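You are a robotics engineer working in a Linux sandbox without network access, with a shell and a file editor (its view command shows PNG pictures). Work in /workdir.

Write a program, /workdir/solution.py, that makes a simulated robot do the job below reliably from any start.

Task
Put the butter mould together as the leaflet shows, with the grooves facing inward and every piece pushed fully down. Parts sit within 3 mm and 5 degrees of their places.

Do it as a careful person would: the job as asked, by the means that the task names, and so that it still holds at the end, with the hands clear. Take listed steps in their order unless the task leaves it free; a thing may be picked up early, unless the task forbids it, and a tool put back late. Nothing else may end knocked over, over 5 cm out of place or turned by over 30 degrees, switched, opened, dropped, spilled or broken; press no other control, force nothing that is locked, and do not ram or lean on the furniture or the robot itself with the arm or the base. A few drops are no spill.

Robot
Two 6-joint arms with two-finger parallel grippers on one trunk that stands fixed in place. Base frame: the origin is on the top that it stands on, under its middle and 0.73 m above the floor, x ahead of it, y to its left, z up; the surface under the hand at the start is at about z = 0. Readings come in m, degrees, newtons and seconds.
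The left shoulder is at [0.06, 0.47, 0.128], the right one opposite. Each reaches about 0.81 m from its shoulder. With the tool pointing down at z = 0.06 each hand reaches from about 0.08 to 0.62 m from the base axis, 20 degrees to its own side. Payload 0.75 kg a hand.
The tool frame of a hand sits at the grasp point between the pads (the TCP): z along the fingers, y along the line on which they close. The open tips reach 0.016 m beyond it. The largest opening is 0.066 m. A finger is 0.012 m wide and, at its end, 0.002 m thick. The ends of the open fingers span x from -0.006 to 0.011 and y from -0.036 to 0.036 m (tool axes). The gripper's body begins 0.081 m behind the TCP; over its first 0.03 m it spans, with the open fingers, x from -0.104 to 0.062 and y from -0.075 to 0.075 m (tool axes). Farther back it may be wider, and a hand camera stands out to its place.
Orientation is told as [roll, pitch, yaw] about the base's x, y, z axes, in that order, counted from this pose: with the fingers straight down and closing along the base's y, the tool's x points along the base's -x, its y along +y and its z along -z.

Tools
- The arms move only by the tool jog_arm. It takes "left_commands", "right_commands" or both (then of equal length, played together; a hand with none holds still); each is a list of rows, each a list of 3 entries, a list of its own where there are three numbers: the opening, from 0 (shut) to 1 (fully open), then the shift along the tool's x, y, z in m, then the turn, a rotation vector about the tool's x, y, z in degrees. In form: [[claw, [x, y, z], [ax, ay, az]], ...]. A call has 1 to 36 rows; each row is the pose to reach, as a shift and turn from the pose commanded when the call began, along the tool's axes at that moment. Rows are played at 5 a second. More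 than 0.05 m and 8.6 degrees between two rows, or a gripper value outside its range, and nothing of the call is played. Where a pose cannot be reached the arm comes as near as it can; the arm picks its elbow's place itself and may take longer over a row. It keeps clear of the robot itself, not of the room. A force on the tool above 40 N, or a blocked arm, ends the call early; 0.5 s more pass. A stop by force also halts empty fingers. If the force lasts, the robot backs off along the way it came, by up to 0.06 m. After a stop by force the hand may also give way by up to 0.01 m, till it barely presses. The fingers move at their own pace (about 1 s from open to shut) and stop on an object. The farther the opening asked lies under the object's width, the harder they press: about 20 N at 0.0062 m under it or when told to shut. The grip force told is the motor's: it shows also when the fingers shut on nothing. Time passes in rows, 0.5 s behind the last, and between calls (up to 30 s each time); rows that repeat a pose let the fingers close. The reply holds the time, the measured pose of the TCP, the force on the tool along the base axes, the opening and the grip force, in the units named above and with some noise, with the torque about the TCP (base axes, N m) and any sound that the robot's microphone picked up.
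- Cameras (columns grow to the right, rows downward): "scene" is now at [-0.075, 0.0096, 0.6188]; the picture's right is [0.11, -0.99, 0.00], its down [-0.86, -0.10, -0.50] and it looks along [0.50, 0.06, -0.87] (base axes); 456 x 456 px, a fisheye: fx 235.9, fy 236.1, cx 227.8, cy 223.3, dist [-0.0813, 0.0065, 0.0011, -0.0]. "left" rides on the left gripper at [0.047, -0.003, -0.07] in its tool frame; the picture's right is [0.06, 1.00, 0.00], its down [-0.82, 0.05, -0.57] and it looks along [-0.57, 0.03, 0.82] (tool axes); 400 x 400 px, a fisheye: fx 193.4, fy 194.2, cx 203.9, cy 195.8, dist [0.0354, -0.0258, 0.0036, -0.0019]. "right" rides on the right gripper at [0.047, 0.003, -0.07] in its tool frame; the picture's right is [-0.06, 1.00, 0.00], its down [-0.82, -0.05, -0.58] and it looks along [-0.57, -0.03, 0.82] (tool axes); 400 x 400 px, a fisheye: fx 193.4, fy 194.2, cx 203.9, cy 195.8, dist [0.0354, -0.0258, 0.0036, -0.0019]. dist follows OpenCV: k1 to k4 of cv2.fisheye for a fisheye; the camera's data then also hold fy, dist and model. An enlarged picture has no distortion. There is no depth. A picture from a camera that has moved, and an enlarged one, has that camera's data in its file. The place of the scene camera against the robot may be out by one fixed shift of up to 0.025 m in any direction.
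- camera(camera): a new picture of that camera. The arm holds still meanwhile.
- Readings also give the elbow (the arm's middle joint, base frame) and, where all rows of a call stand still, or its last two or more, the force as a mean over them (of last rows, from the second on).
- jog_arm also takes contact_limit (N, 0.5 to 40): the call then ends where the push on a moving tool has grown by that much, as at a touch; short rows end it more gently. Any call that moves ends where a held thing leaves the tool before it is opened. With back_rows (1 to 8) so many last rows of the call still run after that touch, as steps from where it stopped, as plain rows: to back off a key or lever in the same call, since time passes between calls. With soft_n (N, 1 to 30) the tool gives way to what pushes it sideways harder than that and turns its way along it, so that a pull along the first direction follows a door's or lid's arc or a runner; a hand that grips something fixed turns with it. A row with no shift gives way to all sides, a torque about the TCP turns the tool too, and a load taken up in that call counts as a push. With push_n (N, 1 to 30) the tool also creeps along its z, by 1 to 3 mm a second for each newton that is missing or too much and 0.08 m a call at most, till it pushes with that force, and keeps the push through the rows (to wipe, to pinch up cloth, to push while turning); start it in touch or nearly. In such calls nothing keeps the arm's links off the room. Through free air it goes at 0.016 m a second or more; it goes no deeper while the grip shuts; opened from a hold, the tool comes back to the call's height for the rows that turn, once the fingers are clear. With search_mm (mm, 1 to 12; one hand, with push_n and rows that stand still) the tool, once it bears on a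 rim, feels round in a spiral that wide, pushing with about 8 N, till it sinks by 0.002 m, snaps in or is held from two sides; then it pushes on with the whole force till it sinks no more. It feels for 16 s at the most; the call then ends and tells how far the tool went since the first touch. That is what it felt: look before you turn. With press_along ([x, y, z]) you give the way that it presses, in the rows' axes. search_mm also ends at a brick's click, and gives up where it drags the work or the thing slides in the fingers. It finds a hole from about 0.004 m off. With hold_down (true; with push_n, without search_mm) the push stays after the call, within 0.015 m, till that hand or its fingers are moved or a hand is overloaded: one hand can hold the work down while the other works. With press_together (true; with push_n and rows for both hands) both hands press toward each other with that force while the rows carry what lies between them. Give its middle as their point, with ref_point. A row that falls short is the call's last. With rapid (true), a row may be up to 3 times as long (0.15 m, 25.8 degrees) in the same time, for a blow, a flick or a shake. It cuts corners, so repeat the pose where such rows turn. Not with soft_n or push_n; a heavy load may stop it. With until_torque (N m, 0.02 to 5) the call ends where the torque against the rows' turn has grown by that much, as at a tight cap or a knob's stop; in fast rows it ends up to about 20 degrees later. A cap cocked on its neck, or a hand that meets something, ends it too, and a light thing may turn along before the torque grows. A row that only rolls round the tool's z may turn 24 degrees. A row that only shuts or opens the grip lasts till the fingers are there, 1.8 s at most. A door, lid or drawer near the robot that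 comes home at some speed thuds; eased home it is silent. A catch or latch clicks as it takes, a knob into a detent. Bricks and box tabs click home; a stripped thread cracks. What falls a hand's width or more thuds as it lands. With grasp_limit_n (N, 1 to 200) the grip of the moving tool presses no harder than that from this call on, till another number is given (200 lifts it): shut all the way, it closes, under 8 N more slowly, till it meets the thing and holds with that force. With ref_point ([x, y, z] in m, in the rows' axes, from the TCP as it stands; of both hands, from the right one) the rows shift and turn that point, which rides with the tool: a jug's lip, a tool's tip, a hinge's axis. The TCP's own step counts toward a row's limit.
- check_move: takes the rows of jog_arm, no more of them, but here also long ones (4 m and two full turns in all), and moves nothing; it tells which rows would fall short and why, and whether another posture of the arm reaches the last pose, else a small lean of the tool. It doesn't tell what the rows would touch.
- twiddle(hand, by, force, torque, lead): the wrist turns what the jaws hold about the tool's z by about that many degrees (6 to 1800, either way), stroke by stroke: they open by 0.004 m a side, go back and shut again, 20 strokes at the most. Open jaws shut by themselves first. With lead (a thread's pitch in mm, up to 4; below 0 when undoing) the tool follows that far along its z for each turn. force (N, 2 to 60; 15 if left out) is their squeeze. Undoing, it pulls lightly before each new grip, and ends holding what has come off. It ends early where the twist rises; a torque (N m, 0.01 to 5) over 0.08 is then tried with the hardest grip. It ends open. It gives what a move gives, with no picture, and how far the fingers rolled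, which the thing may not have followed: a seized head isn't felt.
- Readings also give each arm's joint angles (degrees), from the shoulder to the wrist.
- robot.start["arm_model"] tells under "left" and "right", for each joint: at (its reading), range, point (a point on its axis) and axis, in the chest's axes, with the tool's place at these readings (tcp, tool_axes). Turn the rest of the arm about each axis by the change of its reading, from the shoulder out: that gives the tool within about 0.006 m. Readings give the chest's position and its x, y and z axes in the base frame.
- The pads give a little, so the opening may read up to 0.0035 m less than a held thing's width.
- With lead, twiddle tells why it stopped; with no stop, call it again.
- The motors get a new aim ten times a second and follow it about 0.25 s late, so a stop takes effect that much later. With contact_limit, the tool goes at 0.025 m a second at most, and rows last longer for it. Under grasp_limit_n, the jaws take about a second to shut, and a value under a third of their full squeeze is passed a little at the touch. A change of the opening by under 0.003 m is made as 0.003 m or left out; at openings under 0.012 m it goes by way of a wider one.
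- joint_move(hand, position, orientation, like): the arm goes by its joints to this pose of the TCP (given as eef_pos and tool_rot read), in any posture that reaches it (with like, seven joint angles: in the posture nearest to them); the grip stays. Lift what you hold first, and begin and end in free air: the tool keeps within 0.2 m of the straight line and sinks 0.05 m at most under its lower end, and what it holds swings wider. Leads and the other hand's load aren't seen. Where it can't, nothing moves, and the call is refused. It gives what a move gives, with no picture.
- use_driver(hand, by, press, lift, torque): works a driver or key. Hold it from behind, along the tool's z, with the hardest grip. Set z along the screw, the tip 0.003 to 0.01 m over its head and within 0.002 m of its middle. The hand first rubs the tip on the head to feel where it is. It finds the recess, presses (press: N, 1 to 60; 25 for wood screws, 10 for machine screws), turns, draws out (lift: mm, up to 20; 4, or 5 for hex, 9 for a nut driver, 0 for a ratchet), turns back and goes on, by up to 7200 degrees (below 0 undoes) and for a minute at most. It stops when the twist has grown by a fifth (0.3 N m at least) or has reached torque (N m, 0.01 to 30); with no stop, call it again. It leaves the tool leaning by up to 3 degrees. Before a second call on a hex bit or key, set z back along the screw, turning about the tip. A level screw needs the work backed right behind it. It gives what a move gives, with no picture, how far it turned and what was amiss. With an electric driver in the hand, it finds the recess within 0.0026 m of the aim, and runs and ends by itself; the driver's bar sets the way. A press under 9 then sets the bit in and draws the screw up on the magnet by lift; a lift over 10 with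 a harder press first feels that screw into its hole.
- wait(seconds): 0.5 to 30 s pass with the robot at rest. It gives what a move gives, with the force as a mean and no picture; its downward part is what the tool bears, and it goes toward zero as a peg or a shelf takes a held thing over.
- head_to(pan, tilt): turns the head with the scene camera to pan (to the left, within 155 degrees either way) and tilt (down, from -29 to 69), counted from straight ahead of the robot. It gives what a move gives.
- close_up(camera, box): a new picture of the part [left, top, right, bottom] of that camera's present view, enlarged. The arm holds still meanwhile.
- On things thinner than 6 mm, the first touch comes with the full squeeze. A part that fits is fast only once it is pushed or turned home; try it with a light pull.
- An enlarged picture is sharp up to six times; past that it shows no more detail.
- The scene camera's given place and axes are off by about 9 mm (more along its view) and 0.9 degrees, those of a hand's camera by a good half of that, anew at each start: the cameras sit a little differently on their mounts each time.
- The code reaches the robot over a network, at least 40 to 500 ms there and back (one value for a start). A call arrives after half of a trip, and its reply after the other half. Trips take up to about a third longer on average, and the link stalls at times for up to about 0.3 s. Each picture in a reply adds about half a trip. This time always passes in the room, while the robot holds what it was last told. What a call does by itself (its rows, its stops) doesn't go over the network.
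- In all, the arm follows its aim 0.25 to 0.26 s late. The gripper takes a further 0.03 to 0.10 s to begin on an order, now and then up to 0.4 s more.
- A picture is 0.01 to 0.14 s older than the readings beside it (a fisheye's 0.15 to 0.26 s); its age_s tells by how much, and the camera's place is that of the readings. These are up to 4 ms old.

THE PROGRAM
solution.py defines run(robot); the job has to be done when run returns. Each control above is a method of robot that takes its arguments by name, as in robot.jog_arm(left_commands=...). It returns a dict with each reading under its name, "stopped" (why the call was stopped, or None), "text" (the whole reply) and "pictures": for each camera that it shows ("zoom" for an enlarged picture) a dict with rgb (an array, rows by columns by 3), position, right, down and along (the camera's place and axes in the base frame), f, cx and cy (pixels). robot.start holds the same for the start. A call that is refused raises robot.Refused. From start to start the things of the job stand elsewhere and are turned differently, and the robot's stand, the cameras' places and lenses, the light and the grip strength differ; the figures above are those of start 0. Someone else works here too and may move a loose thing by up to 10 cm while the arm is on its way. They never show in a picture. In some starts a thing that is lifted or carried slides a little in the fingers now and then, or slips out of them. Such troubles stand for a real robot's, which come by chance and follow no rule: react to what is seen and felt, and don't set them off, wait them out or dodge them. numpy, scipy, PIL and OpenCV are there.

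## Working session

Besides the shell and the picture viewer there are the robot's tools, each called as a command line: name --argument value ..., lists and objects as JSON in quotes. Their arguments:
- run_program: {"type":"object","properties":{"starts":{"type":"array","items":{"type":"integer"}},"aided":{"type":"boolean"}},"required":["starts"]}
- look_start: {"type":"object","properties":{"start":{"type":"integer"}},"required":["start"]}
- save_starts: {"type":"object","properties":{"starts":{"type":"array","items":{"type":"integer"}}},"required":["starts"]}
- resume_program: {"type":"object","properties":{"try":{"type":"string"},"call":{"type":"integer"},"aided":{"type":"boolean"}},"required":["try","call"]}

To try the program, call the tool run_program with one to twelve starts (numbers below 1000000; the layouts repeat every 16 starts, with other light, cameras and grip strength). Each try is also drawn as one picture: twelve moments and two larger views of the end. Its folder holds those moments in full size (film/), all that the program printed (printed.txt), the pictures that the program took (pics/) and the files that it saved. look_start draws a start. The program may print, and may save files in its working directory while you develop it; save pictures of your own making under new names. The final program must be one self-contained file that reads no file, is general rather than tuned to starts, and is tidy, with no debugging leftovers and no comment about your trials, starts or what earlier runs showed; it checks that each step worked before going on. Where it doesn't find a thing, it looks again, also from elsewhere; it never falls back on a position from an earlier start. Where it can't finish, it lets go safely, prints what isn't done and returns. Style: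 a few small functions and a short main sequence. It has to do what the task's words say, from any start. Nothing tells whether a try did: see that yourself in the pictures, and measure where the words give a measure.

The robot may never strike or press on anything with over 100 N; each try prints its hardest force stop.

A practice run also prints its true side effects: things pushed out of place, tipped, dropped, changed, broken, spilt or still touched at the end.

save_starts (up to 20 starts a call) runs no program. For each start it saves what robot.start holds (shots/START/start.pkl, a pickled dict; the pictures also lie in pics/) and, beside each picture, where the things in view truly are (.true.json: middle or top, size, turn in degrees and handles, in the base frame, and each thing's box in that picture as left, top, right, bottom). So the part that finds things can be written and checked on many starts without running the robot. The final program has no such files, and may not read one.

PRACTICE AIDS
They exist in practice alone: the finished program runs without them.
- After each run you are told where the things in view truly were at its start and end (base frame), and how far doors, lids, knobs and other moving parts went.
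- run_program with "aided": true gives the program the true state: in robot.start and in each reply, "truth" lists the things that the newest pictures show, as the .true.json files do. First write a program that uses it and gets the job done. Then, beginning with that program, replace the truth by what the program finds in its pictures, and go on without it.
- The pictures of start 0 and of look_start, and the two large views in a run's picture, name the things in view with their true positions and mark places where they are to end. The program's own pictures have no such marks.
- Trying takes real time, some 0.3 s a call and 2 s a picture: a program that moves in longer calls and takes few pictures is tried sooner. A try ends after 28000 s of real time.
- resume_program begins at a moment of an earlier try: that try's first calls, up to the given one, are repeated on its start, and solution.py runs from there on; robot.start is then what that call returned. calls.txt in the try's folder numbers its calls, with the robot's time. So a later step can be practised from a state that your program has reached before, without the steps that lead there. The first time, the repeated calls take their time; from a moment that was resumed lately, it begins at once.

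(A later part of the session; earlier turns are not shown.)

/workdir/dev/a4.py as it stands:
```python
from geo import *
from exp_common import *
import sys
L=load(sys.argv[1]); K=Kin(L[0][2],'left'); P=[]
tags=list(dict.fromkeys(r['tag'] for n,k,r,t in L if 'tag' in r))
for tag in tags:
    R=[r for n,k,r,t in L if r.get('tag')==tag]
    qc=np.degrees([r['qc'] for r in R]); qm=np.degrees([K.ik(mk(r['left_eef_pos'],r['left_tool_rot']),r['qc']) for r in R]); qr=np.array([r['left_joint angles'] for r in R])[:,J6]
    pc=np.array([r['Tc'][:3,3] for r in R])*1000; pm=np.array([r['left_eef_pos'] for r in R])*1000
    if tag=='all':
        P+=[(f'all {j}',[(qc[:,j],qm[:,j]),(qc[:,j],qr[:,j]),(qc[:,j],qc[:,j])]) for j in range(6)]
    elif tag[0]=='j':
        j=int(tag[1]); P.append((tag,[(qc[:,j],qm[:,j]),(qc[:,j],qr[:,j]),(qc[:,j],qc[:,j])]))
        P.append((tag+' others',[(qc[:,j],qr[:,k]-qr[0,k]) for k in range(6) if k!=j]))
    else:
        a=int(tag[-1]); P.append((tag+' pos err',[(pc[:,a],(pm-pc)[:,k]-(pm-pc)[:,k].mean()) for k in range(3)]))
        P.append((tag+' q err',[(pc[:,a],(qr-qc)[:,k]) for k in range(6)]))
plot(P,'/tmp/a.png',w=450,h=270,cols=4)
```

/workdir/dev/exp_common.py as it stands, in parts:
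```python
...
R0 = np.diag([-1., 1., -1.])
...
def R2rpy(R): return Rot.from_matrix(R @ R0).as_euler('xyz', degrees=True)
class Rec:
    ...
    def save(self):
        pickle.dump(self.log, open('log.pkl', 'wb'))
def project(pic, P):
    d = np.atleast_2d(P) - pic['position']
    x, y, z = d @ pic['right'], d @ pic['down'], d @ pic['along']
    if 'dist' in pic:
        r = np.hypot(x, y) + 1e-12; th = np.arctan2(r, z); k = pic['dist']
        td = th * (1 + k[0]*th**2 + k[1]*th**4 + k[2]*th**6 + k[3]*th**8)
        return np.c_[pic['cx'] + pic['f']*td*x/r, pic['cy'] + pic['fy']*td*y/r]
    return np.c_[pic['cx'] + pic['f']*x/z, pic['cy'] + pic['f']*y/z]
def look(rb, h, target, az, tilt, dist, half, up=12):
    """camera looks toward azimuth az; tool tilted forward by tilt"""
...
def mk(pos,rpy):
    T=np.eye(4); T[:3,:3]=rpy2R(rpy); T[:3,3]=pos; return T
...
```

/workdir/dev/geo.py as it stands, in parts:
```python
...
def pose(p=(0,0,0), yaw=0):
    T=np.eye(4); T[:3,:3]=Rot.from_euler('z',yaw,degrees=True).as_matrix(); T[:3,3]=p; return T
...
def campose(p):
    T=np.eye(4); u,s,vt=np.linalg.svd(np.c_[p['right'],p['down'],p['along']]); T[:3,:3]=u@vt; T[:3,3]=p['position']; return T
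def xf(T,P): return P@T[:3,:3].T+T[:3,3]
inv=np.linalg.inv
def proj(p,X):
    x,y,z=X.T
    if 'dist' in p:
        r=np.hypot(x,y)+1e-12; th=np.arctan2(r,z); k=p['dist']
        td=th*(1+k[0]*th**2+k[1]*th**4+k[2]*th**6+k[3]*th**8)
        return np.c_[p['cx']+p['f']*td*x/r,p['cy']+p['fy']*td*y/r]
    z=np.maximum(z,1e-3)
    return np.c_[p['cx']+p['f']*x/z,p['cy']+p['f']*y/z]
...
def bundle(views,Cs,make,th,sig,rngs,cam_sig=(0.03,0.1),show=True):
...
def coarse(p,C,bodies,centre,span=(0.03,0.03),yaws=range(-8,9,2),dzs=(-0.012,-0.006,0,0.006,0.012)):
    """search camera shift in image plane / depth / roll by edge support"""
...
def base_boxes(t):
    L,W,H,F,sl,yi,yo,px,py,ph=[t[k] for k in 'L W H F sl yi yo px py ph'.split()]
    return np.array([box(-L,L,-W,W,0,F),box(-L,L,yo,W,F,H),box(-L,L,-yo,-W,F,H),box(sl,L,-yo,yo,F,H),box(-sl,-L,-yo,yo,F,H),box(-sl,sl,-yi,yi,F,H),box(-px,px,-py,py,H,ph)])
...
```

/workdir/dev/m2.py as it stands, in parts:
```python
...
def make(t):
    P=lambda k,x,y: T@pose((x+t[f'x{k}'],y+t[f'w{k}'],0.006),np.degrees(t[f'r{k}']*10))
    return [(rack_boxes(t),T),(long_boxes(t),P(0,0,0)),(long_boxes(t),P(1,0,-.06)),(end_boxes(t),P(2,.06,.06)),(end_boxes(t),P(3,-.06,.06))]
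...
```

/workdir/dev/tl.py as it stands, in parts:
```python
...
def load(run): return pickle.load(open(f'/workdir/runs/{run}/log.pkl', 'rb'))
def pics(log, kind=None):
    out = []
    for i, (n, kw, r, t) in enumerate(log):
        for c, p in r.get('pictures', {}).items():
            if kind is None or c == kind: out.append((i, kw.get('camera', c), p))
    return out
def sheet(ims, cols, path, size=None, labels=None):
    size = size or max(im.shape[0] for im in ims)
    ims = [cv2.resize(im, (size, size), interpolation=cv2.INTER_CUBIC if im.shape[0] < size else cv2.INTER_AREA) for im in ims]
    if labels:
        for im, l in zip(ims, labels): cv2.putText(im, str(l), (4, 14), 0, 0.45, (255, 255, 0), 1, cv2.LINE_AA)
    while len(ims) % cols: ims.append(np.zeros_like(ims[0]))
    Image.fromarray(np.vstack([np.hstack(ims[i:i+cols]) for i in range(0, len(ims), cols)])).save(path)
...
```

```bash
cd /workdir/dev && python3 a4.py 009_start3
```

```text
(no output)
```

View /tmp/a.png

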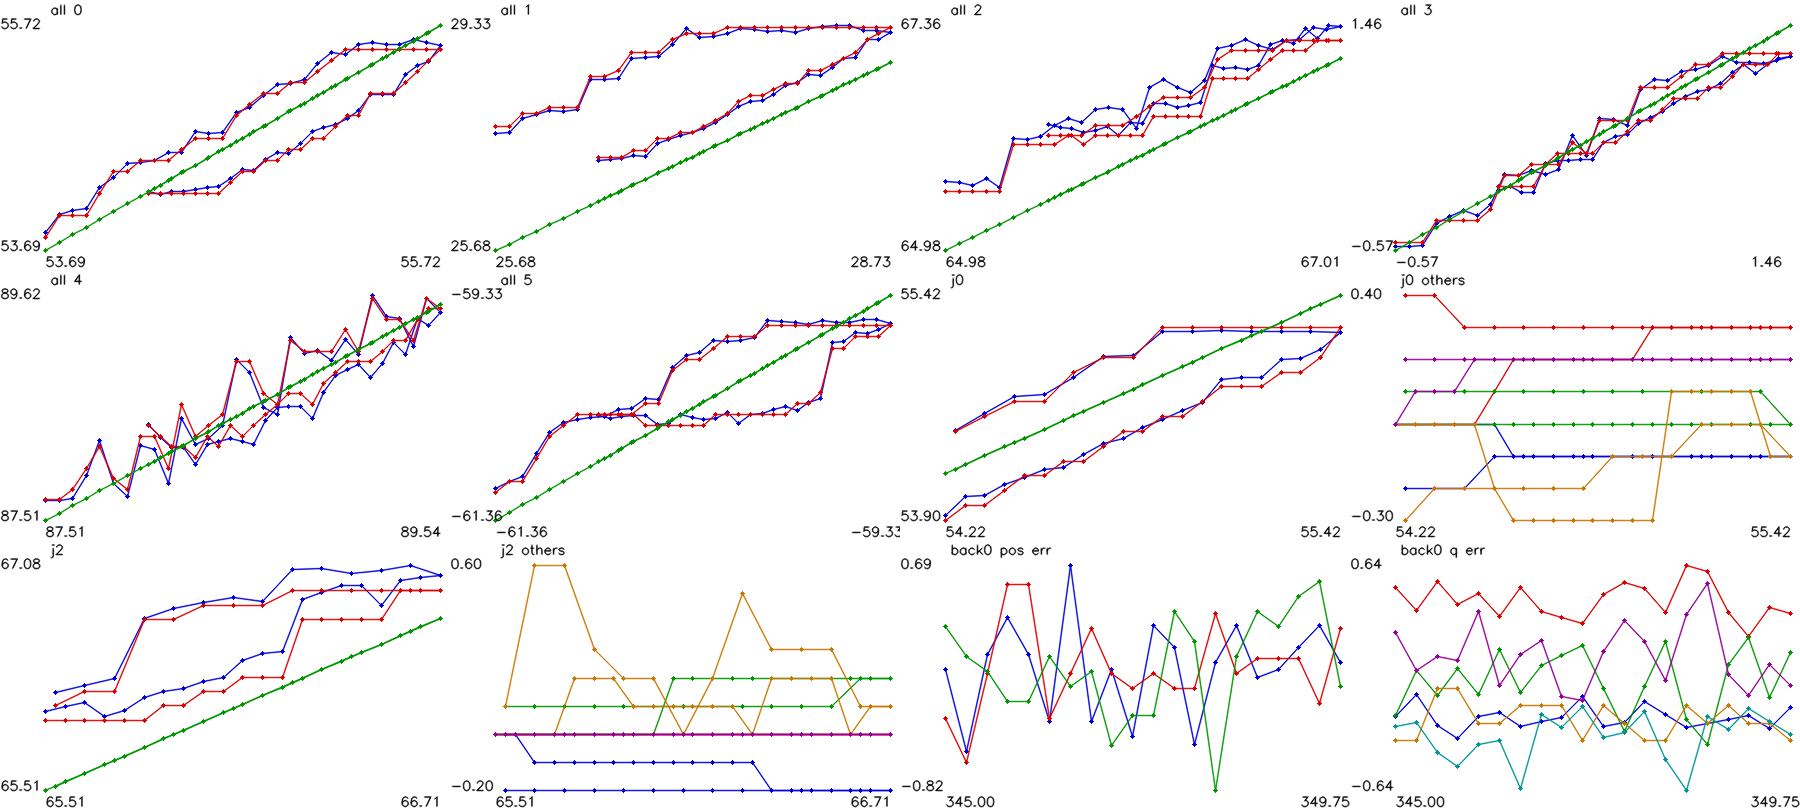

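```bash
cd /workdir/dev && cat > exp7.py <<'EOF'
def run(robot):
    rb = Rec(robot)
    try:
        main(rb)
    finally:
        rb.save()
def zoom(rb, cam, target, half):
    pic = rb.camera(camera=cam)['pictures'][cam]
    u, v = project(pic, target)[0]
    rb.close_up(camera=cam, box=[int(max(0, u-half)), int(max(0, v-half)), int(min(399, u+half)), int(min(399, v+half))])
def main(rb):
    rb.joint_move(hand='right', position=[0.33, -0.2, 0.17], orientation=[*map(float, R2rpy(Rot.from_euler('z', 90, degrees=True).as_matrix() @ Rot.from_euler('y', -50, degrees=True).as_matrix() @ R0))])
    for yaw, g in [(0, 1), (-45, 1), (-90, 1), (-90, 0.2), (-180, 0.2), (45, 0.2)]:
        rb.joint_move(hand='left', position=[0.33, 0.06, 0.075], orientation=[0, 0, yaw])
        rb.jog_arm(left_commands=[[g, [0, 0, 0], [0, 0, 0]]] * 3)
        zoom(rb, 'right', [0.33, 0.06, 0.13], 105)
        zoom(rb, 'right', [0.33, 0.06, 0.07], 65)
        zoom(rb, 'scene', [0.33, 0.06, 0.12], 60)
        zoom(rb, 'left', [0.33, 0.06, 0.07], 110)
    rb.joint_move(hand='left', position=[0.33, 0.06, 0.075], orientation=[0, 0, -25])
    for g in (1, 0.8, 0.6, 0.4, 0.2, 0):
        rb.jog_arm(left_commands=[[g, [0, 0, 0], [0, 0, 0]]] * 3)
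        rb.camera(camera='left')
        rb.close_up(camera='left', box=[110, 120, 300, 310])
EOF
cat exp_common.py exp7.py > ../solution.py
```

```text
(no output)
```

run_program --starts '[3]' --aided true

```text
start 3: the program ran to its end; ended at 38 s after 80 calls; force stops 0; side effects: none; picture: runs/010_start3/film.png
truly, at the start (base frame, m): mould base middle [0.333, 0.048, 0.017], turned -115.0 degrees; long mould board middle [0.267, 0.38, 0.036], turned -91.0 degrees; end board middle [0.326, 0.319, 0.032], turned -91.0 degrees; mould yoke middle [0.109, -0.025, 0.026], turned 17.0 degrees; long mould board middle [0.207, 0.381, 0.036], turned -91.0 degrees; end board middle [0.328, 0.439, 0.032], turned -91.0 degrees; mould yoke middle [0.134, 0.108, 0.026], turned -169.0 degrees; butter presser middle [0.35, -0.269, 0.025], turned 63.0 degrees; draining rack middle [0.267, 0.38, 0.008], turned -91.0 degrees
truly, at the end (base frame, m): mould base middle [0.333, 0.048, 0.017], turned -115.0 degrees; long mould board middle [0.267, 0.38, 0.036], turned -91.0 degrees; end board middle [0.326, 0.319, 0.032], turned -91.0 degrees; mould yoke middle [0.109, -0.025, 0.026], turned 17.0 degrees; long mould board middle [0.207, 0.381, 0.036], turned -91.0 degrees; end board middle [0.328, 0.439, 0.032], turned -91.0 degrees; mould yoke middle [0.134, 0.108, 0.026], turned -169.0 degrees; butter presser middle [0.35, -0.269, 0.025], turned 63.0 degrees; leaflet middle [0.606, 0.1, 0.133], turned -81.0 degrees; draining rack middle [0.267, 0.38, 0.008], turned -91.0 degrees
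```

```bash
cd /workdir/dev && python3 -c "
from tl import *
L=load('010_start3'); Z=pics(L,'zoom')
g=lambda im:(255*(im/255.)**0.55).astype(np.uint8)
S=Z[0:24:4]+Z[1:24:4][::2]+[Z[2],Z[24],Z[28]]
sheet([g(p['rgb']) for i,c,p in S],4,'/tmp/a.png',size=440,labels=[i for i,c,p in S])
"
```

```text
(no output)
```

View /tmp/a.png

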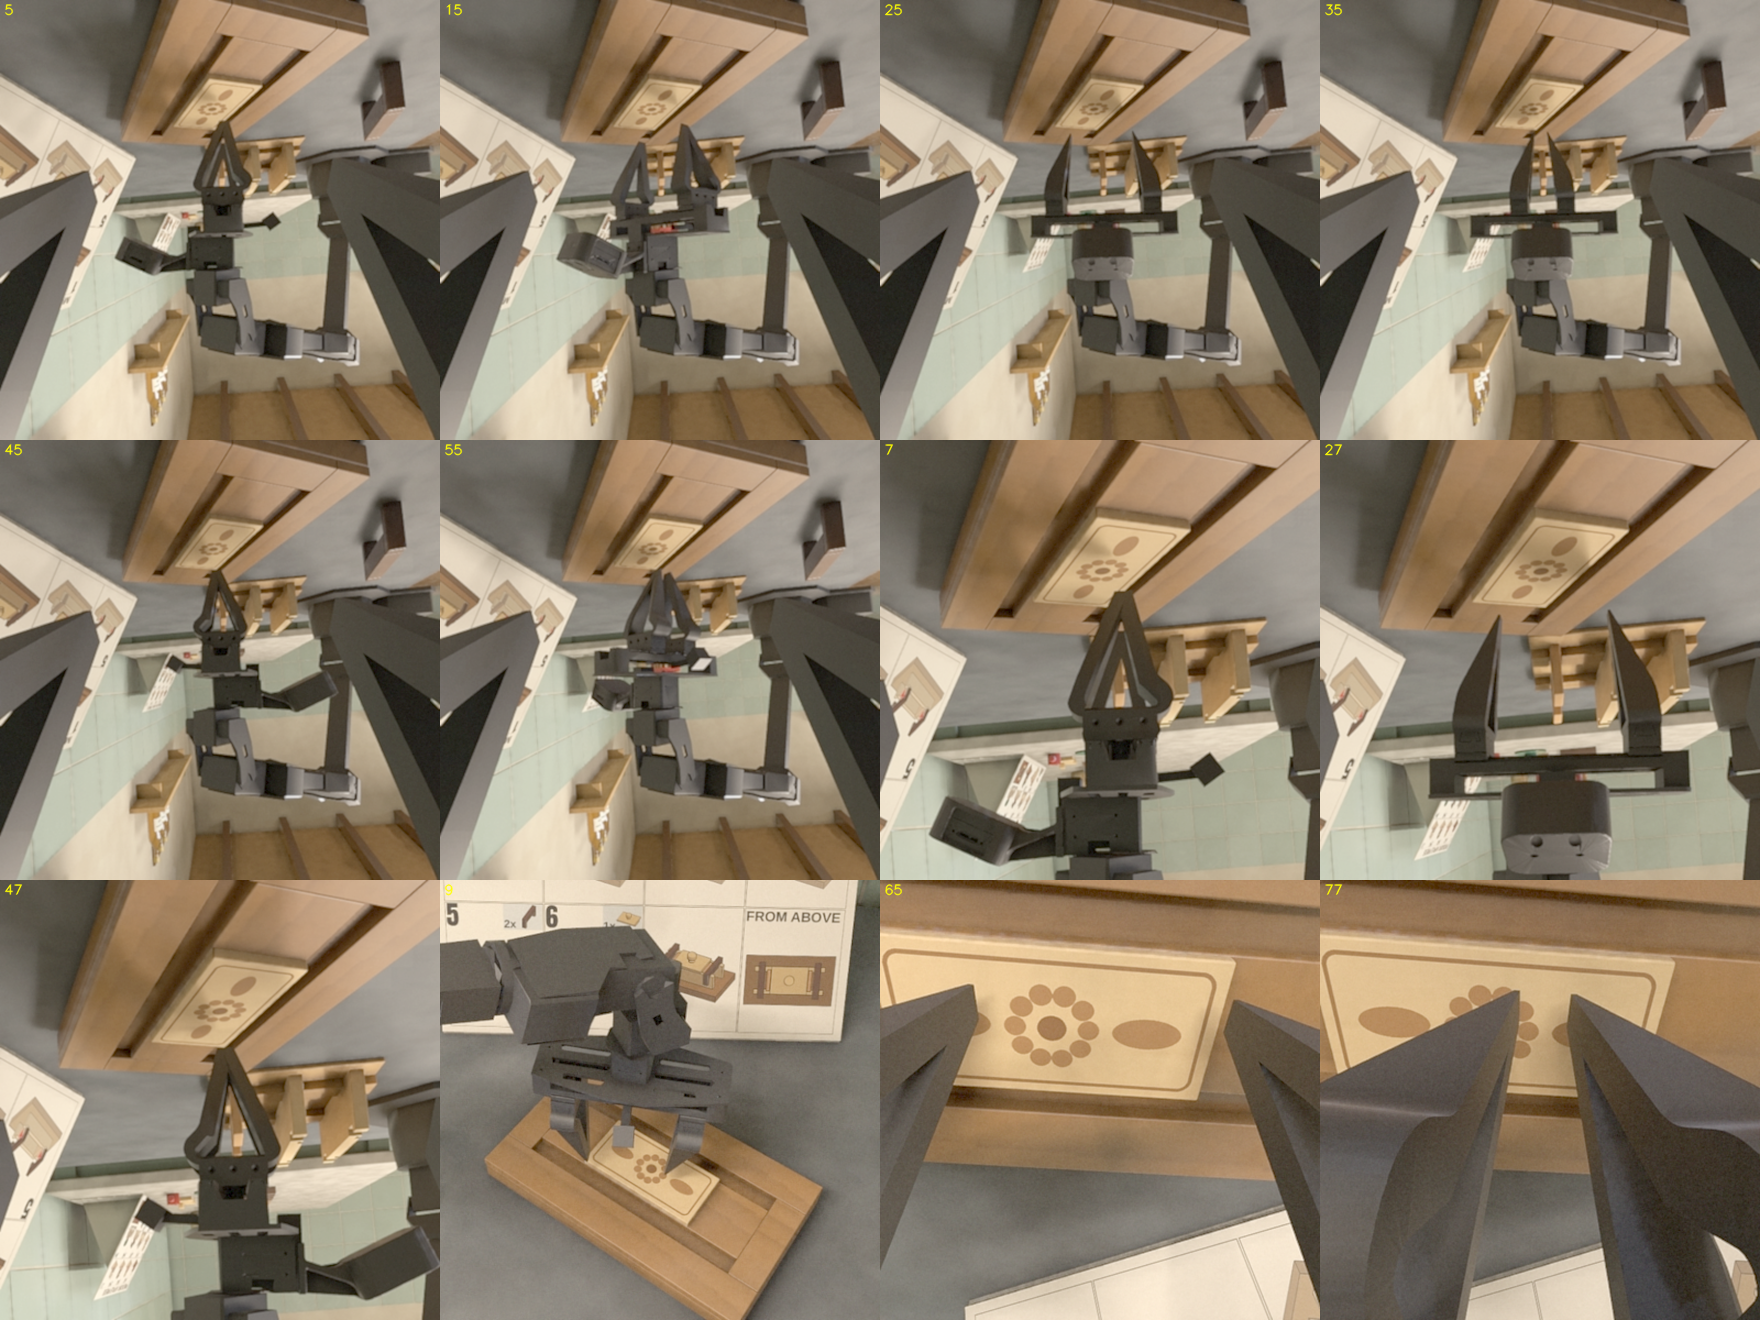

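```bash
cd /workdir/dev && cat > m4.py <<'EOF'
from geo import *
from exp_common import mk
L=load('010_start3'); Z={i:p for i,c,p in pics(L,'zoom')}
t=dict(L=.13,W=.075,H=.028,F=.02,sl=.103,yi=.02675,yo=.04225,px=.054,py=.0265,ph=.034)
T=pose((0.333,0.048,0),-115); make=lambda _:[(base_boxes(t),T)]
def cam(i):
    p=Z[i]; C=coarse(p,campose(p),make(0),(0.333,0.048,0.03)); _,(C,)=bundle([p],[C],make,{}, {'*':0},[8,5,3,2,2],show=False); return C
out=[]
for i0,plane in ((0,'xz'),(20,'yz'),(30,'yz')):
    r=L[i0+3][2]; Tm=mk(r['left_eef_pos'],r['left_tool_rot']); M=inv(Tm)@campose(Z[i0+11])
    Tt=cam(i0+11)@inv(M); p=Z[i0+7]; C=cam(i0+7); print(r['left_opening'],(Tt-Tm)[:3,3].round(4),M.round(4))
    s=4000; a,z=np.meshgrid(np.arange(-0.12,0.08,1/s) if plane=='xz' else np.arange(-0.1,0.1,1/s),np.arange(-0.16,0.04,1/s))
    P=np.c_[a.ravel(),np.full(a.size,-0.035),z.ravel()] if plane=='xz' else np.c_[np.zeros(a.size),a.ravel(),z.ravel()]
    uv=proj(p,xf(inv(C)@Tt,P)).astype(np.float32).reshape(*a.shape,2)
    im=cv2.remap((255*(p['rgb']/255.)**.55).astype(np.uint8),uv[...,0],uv[...,1],cv2.INTER_CUBIC)
    for k in range(0,800,40):
        im[k,::4]=(0,255,0); im[::4,k]=(0,255,0)
        if k%80==0: cv2.putText(im,f'{a[0,k]*1000:.0f}',(k+2,795),0,.45,(255,0,0),1); cv2.putText(im,f'{z[k,0]*1000:.0f}',(2,k+12),0,.45,(255,0,0),1)
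    out.append(im)
sheet(out[:2],2,'/tmp/a.png')
EOF
python3 m4.py
```

```text
0.0659 [-0.005  -0.      0.0056] [[ 5.810e-02 -8.174e-01 -5.731e-01  4.680e-02]
 [ 9.983e-01  4.730e-02  3.370e-02 -2.500e-03]
 [-4.000e-04 -5.741e-01  8.188e-01 -7.100e-02]
 [ 0.000e+00  0.000e+00  0.000e+00  1.000e+00]]
0.0659 [-0.0028  0.0046  0.0001] [[ 5.990e-02 -8.169e-01 -5.736e-01  4.740e-02]
 [ 9.982e-01  4.940e-02  3.380e-02 -2.600e-03]
 [ 7.000e-04 -5.746e-01  8.184e-01 -7.120e-02]
 [ 0.000e+00  0.000e+00  0.000e+00  1.000e+00]]
0.0133 [-0.0026  0.0043  0.0004] [[ 0.0597 -0.8174 -0.573   0.0475]
 [ 0.9982  0.0495  0.0333 -0.0027]
 [ 0.0012 -0.574   0.8189 -0.0711]
 [ 0.      0.      0.      1.    ]]
```

View /tmp/a.png

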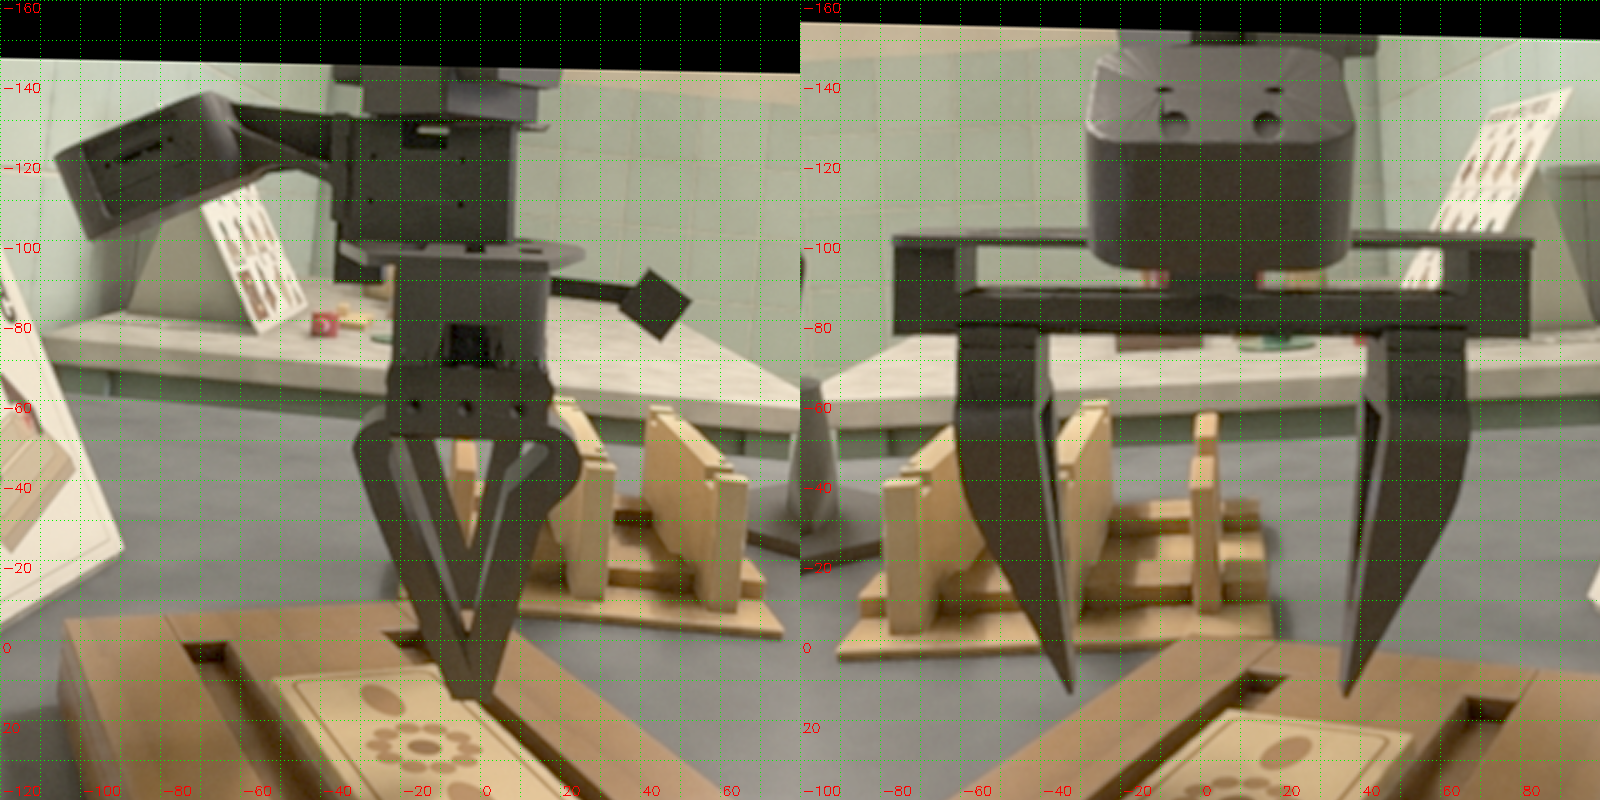

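```bash
cd /workdir/dev && cat > exp8.py <<'EOF'
def run(robot):
    rb = Rec(robot)
    try:
        main(rb)
    finally:
        rb.save()
def zoom(rb, cam, pic, P):
    uv = project(pic, np.array(P)); n = pic['rgb'].shape[0] - 1
    lo, hi = np.clip(uv.min(0), 0, n), np.clip(uv.max(0), 0, n)
    return rb.close_up(camera=cam, box=[int(lo[0]), int(lo[1]), int(hi[0]) + 1, int(hi[1]) + 1])
def main(rb):
    rb.joint_move(hand='left', position=[0.3, 0.5, 0.24], orientation=[0, 0, 0])
    rb.joint_move(hand='right', position=[0.3, -0.5, 0.24], orientation=[0, 0, 0])
    rb.head_to(pan=0, tilt=60)
    r = rb.camera(camera='scene'); pic = r['pictures']['scene']
    B = [t for t in r['truth'] if t['name'] == 'mould base'][0]['centre']
    for x0, x1 in ((-0.08, 0.3), (0.3, 0.72)):
        for y0, y1 in ((-0.62, -0.2), (-0.2, 0.2), (0.2, 0.62)):
            zoom(rb, 'scene', pic, [[x, y, 0] for x in np.linspace(x0, x1, 3) for y in np.linspace(y0, y1, 3)])
    for h, s in (('left', 1), ('right', -1)):
        d = np.array([0.06, 0.47 * s]) - B[:2]; d /= np.linalg.norm(d)
        az = np.degrees(np.arctan2(-d[1], -d[0]))
        look(rb, h, [B[0], B[1], 0.03], az, 15, 0.25, 110, up=0)
        rb.close_up(camera=h, box=[110, 120, 300, 310])
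        rb.jog_arm(**{h + '_commands': [[0.5, [0, 0, 0], [0, 0, 0]]] * 3})
        rb.close_up(camera=h, box=[110, 120, 300, 310])
        rb.joint_move(hand=h, position=[0.3, 0.5 * s, 0.24], orientation=[0, 0, 0])
EOF
cat exp_common.py exp8.py > ../solution.py
```

```text
(no output)
```

run_program --starts '[0,1,2,3,4,5,6,7]' --aided true

```text
start 0: the program ran to its end; ended at 26 s after 26 calls; force stops 0; side effects: none; picture: runs/011_start0/film.png
truly, at the start (base frame, m): mould base middle [0.247, 0.038, 0.017], turned -171.0 degrees; long mould board middle [0.25, 0.33, 0.036], turned -110.0 degrees; end board middle [0.286, 0.253, 0.032], turned -110.0 degrees; mould yoke middle [0.473, -0.058, 0.026], turned 139.0 degrees; long mould board middle [0.194, 0.35, 0.036], turned -110.0 degrees; end board middle [0.327, 0.365, 0.032], turned -110.0 degrees; mould yoke middle [0.118, -0.127, 0.026], turned -17.0 degrees; butter presser middle [0.396, -0.207, 0.025], turned 45.0 degrees; draining rack middle [0.25, 0.33, 0.008], turned -110.0 degrees; leaflet middle [0.649, 0.13, 0.133], turned -92.0 degrees
truly, at the end (base frame, m): mould base middle [0.247, 0.038, 0.017], turned -171.0 degrees; long mould board middle [0.25, 0.33, 0.036], turned -110.0 degrees; end board middle [0.286, 0.253, 0.032], turned -110.0 degrees; mould yoke middle [0.473, -0.058, 0.026], turned 139.0 degrees; long mould board middle [0.194, 0.35, 0.036], turned -110.0 degrees; end board middle [0.327, 0.365, 0.032], turned -110.0 degrees; mould yoke middle [0.118, -0.127, 0.026], turned -17.0 degrees; butter presser middle [0.396, -0.207, 0.025], turned 45.0 degrees; draining rack middle [0.25, 0.33, 0.008], turned -110.0 degrees
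ok left [0.247, 0.038, 0.03] -66.59364327465812 15 [0.196 0.155 0.135] 15
ok right [0.247, 0.038, 0.03] 69.790822288953 15 [ 0.203 -0.082  0.135] 23

start 1: the program ran to its end; ended at 20 s after 26 calls; force stops 0; side effects: none; picture: runs/011_start1/film.png
truly, at the start (base frame, m): mould base middle [0.264, 0.068, 0.017], turned -89.0 degrees; long mould board middle [0.334, 0.365, 0.036], turned -64.0 degrees; end board middle [0.414, 0.337, 0.032], turned -64.0 degrees; mould yoke middle [0.425, -0.076, 0.026], turned 62.0 degrees; long mould board middle [0.28, 0.338, 0.036], turned -64.0 degrees; end board middle [0.362, 0.445, 0.032], turned -64.0 degrees; mould yoke middle [0.19, -0.112, 0.026], turned -92.0 degrees; butter presser middle [0.302, -0.224, 0.025], turned 41.0 degrees; draining rack middle [0.334, 0.364, 0.008], turned -64.0 degrees; leaflet middle [0.605, 0.038, 0.133], turned -92.0 degrees
truly, at the end (base frame, m): mould base middle [0.264, 0.068, 0.017], turned -89.0 degrees; long mould board middle [0.334, 0.365, 0.036], turned -64.0 degrees; end board middle [0.414, 0.337, 0.032], turned -64.0 degrees; mould yoke middle [0.425, -0.076, 0.026], turned 62.0 degrees; long mould board middle [0.28, 0.338, 0.036], turned -64.0 degrees; end board middle [0.362, 0.445, 0.032], turned -64.0 degrees; mould yoke middle [0.19, -0.112, 0.026], turned -92.0 degrees; butter presser middle [0.302, -0.224, 0.025], turned 41.0 degrees; draining rack middle [0.334, 0.364, 0.008], turned -64.0 degrees
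ok left [0.264, 0.068, 0.03] -63.09390654406316 15 [0.206 0.182 0.135] 15
ok right [0.264, 0.068, 0.03] 69.23416645202043 15 [ 0.219 -0.052  0.135] 23

start 2: the program ran to its end; ended at 21 s after 26 calls; force stops 0; side effects: none; picture: runs/011_start2/film.png
truly, at the start (base frame, m): mould base middle [0.236, -0.158, 0.017], turned -55.0 degrees; long mould board middle [0.15, 0.229, 0.036], turned -110.0 degrees; end board middle [0.187, 0.152, 0.032], turned -110.0 degrees; mould yoke middle [0.447, -0.417, 0.026], turned 71.0 degrees; long mould board middle [0.094, 0.249, 0.036], turned -110.0 degrees; end board middle [0.227, 0.265, 0.032], turned -110.0 degrees; mould yoke middle [0.01, -0.293, 0.026], turned -66.0 degrees; butter presser middle [0.227, -0.37, 0.025], turned 2.0 degrees; leaflet middle [0.507, -0.122, 0.133], turned -84.0 degrees; draining rack middle [0.15, 0.229, 0.008], turned -110.0 degrees
truly, at the end (base frame, m): mould base middle [0.236, -0.158, 0.017], turned -55.0 degrees; long mould board middle [0.15, 0.229, 0.036], turned -110.0 degrees; end board middle [0.187, 0.152, 0.032], turned -110.0 degrees; mould yoke middle [0.447, -0.417, 0.026], turned 71.0 degrees; long mould board middle [0.094, 0.249, 0.036], turned -110.0 degrees; end board middle [0.227, 0.265, 0.032], turned -110.0 degrees; mould yoke middle [0.01, -0.293, 0.026], turned -66.0 degrees; butter presser middle [0.227, -0.37, 0.025], turned 2.0 degrees; draining rack middle [0.15, 0.229, 0.008], turned -110.0 degrees
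ok left [0.236, -0.158, 0.03] -74.34421804115007 15 [ 0.201 -0.035  0.135] 15
ok right [0.236, -0.158, 0.03] 60.57254359681026 15 [ 0.173 -0.269  0.135] 23

start 3: the program ran to its end; ended at 19 s after 26 calls; force stops 0; side effects: none; picture: runs/011_start3/film.png
truly, at the start (base frame, m): mould base middle [0.333, 0.048, 0.017], turned -115.0 degrees; long mould board middle [0.267, 0.38, 0.036], turned -91.0 degrees; end board middle [0.326, 0.319, 0.032], turned -91.0 degrees; mould yoke middle [0.109, -0.025, 0.026], turned 17.0 degrees; long mould board middle [0.207, 0.381, 0.036], turned -91.0 degrees; end board middle [0.328, 0.439, 0.032], turned -91.0 degrees; mould yoke middle [0.134, 0.108, 0.026], turned -169.0 degrees; butter presser middle [0.35, -0.269, 0.025], turned 63.0 degrees; draining rack middle [0.267, 0.38, 0.008], turned -91.0 degrees
truly, at the end (base frame, m): mould base middle [0.333, 0.048, 0.017], turned -115.0 degrees; long mould board middle [0.267, 0.38, 0.036], turned -91.0 degrees; end board middle [0.326, 0.319, 0.032], turned -91.0 degrees; mould yoke middle [0.109, -0.025, 0.026], turned 17.0 degrees; long mould board middle [0.207, 0.381, 0.036], turned -91.0 degrees; end board middle [0.328, 0.439, 0.032], turned -91.0 degrees; mould yoke middle [0.134, 0.108, 0.026], turned -169.0 degrees; butter presser middle [0.35, -0.269, 0.025], turned 63.0 degrees; draining rack middle [0.267, 0.38, 0.008], turned -91.0 degrees
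ok left [0.333, 0.048, 0.03] -57.10038700521576 15 [0.263 0.155 0.135] 15
ok right [0.333, 0.048, 0.03] 62.209557520547904 15 [ 0.273 -0.065  0.135] 23

start 4: the program ran to its end; ended at 22 s after 26 calls; force stops 0; side effects: none; picture: runs/011_start4/film.png
truly, at the start (base frame, m): mould base middle [0.265, -0.05, 0.017], turned -90.0 degrees; long mould board middle [0.148, 0.239, 0.036], turned -129.0 degrees; end board middle [0.156, 0.155, 0.032], turned -129.0 degrees; mould yoke middle [0.332, -0.22, 0.026], turned -92.0 degrees; long mould board middle [0.101, 0.277, 0.036], turned -129.0 degrees; end board middle [0.232, 0.248, 0.032], turned -129.0 degrees; mould yoke middle [0.429, -0.198, 0.026], turned -178.0 degrees; butter presser middle [0.423, -0.407, 0.025], turned -116.0 degrees; draining rack middle [0.148, 0.239, 0.008], turned -129.0 degrees; leaflet middle [0.608, -0.097, 0.133], turned -92.0 degrees
truly, at the end (base frame, m): mould base middle [0.265, -0.05, 0.017], turned -90.0 degrees; long mould board middle [0.148, 0.239, 0.036], turned -129.0 degrees; end board middle [0.156, 0.155, 0.032], turned -129.0 degrees; mould yoke middle [0.332, -0.22, 0.026], turned -92.0 degrees; long mould board middle [0.101, 0.277, 0.036], turned -129.0 degrees; end board middle [0.232, 0.248, 0.032], turned -129.0 degrees; mould yoke middle [0.429, -0.198, 0.026], turned -178.0 degrees; butter presser middle [0.423, -0.407, 0.025], turned -116.0 degrees; draining rack middle [0.148, 0.239, 0.008], turned -129.0 degrees
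ok left [0.265, -0.05, 0.03] -68.48411529050487 15 [0.218 0.069 0.135] 15
ok right [0.265, -0.05, 0.03] 63.983217059226206 15 [ 0.209 -0.165  0.135] 23

start 5: the program ran to its end; ended at 27 s after 26 calls; force stops 0; side effects: none; picture: runs/011_start5/film.png
truly, at the start (base frame, m): mould base middle [0.198, -0.041, 0.017], turned 94.0 degrees; long mould board middle [0.242, 0.249, 0.036], turned -96.0 degrees; end board middle [0.295, 0.183, 0.032], turned -96.0 degrees; mould yoke middle [0.208, -0.25, 0.026], turned -135.0 degrees; long mould board middle [0.182, 0.254, 0.036], turned -96.0 degrees; end board middle [0.307, 0.302, 0.032], turned -96.0 degrees; mould yoke middle [0.18, -0.353, 0.026], turned 56.0 degrees; butter presser middle [0.346, -0.27, 0.025], turned 128.0 degrees; leaflet middle [0.536, -0.115, 0.133], turned -88.0 degrees; draining rack middle [0.242, 0.249, 0.008], turned -96.0 degrees
truly, at the end (base frame, m): mould base middle [0.198, -0.041, 0.017], turned 94.0 degrees; long mould board middle [0.242, 0.249, 0.036], turned -96.0 degrees; end board middle [0.295, 0.183, 0.032], turned -96.0 degrees; mould yoke middle [0.208, -0.25, 0.026], turned -135.0 degrees; long mould board middle [0.182, 0.254, 0.036], turned -96.0 degrees; end board middle [0.307, 0.302, 0.032], turned -96.0 degrees; mould yoke middle [0.18, -0.353, 0.026], turned 56.0 degrees; butter presser middle [0.346, -0.27, 0.025], turned 128.0 degrees; draining rack middle [0.242, 0.249, 0.008], turned -96.0 degrees
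ok left [0.198, -0.041, 0.03] -74.88728973487386 15 [0.165 0.083 0.135] 15
ok right [0.198, -0.041, 0.03] 72.16814237145853 15 [ 0.159 -0.163  0.135] 23

start 6: the program ran to its end; ended at 27 s after 26 calls; force stops 0; side effects: none; picture: runs/011_start6/film.png
truly, at the start (base frame, m): mould base middle [0.224, -0.048, 0.017], turned -81.0 degrees; long mould board middle [0.283, 0.281, 0.036], turned -118.0 degrees; end board middle [0.308, 0.2, 0.032], turned -118.0 degrees; mould yoke middle [0.2, -0.275, 0.026], turned 55.0 degrees; long mould board middle [0.23, 0.309, 0.036], turned -118.0 degrees; end board middle [0.364, 0.306, 0.032], turned -118.0 degrees; mould yoke middle [0.372, -0.35, 0.026], turned -149.0 degrees; butter presser middle [0.393, -0.151, 0.025], turned 105.0 degrees; draining rack middle [0.283, 0.281, 0.008], turned -118.0 degrees; leaflet middle [0.591, -0.076, 0.133], turned -87.0 degrees
truly, at the end (base frame, m): mould base middle [0.224, -0.048, 0.017], turned -81.0 degrees; long mould board middle [0.283, 0.281, 0.036], turned -118.0 degrees; end board middle [0.308, 0.2, 0.032], turned -118.0 degrees; mould yoke middle [0.2, -0.275, 0.026], turned 55.0 degrees; long mould board middle [0.23, 0.309, 0.036], turned -118.0 degrees; end board middle [0.364, 0.306, 0.032], turned -118.0 degrees; mould yoke middle [0.372, -0.35, 0.026], turned -149.0 degrees; butter presser middle [0.393, -0.151, 0.025], turned 105.0 degrees; draining rack middle [0.283, 0.281, 0.008], turned -118.0 degrees
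ok left [0.224, -0.048, 0.03] -72.43209224398707 15 [0.185 0.074 0.135] 15
ok right [0.224, -0.048, 0.03] 68.7625996572112 15 [ 0.178 -0.167  0.135] 23

start 7: the program ran to its end; ended at 17 s after 26 calls; force stops 0; side effects: none; picture: runs/011_start7/film.png
truly, at the start (base frame, m): mould base middle [0.414, 0.084, 0.017], turned -82.0 degrees; long mould board middle [0.356, 0.374, 0.036], turned -78.0 degrees; end board middle [0.426, 0.327, 0.032], turned -78.0 degrees; mould yoke middle [0.263, -0.013, 0.026], turned 176.0 degrees; long mould board middle [0.297, 0.362, 0.036], turned -78.0 degrees; end board middle [0.402, 0.445, 0.032], turned -78.0 degrees; mould yoke middle [0.18, 0.062, 0.026], turned -173.0 degrees; butter presser middle [0.458, -0.208, 0.025], turned -180.0 degrees; draining rack middle [0.356, 0.374, 0.008], turned -78.0 degrees
truly, at the end (base frame, m): mould base middle [0.414, 0.084, 0.017], turned -82.0 degrees; long mould board middle [0.356, 0.374, 0.036], turned -78.0 degrees; end board middle [0.426, 0.327, 0.032], turned -78.0 degrees; mould yoke middle [0.263, -0.013, 0.026], turned 176.0 degrees; long mould board middle [0.297, 0.362, 0.036], turned -78.0 degrees; end board middle [0.402, 0.445, 0.032], turned -78.0 degrees; mould yoke middle [0.18, 0.062, 0.026], turned -173.0 degrees; butter presser middle [0.458, -0.208, 0.025], turned -180.0 degrees; draining rack middle [0.356, 0.374, 0.008], turned -78.0 degrees
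ok left [0.414, 0.084, 0.03] -47.47611267370871 15 [0.327 0.178 0.135] 15
ok right [0.414, 0.084, 0.03] 57.421862841257706 15 [ 0.345 -0.024  0.135] 23
```

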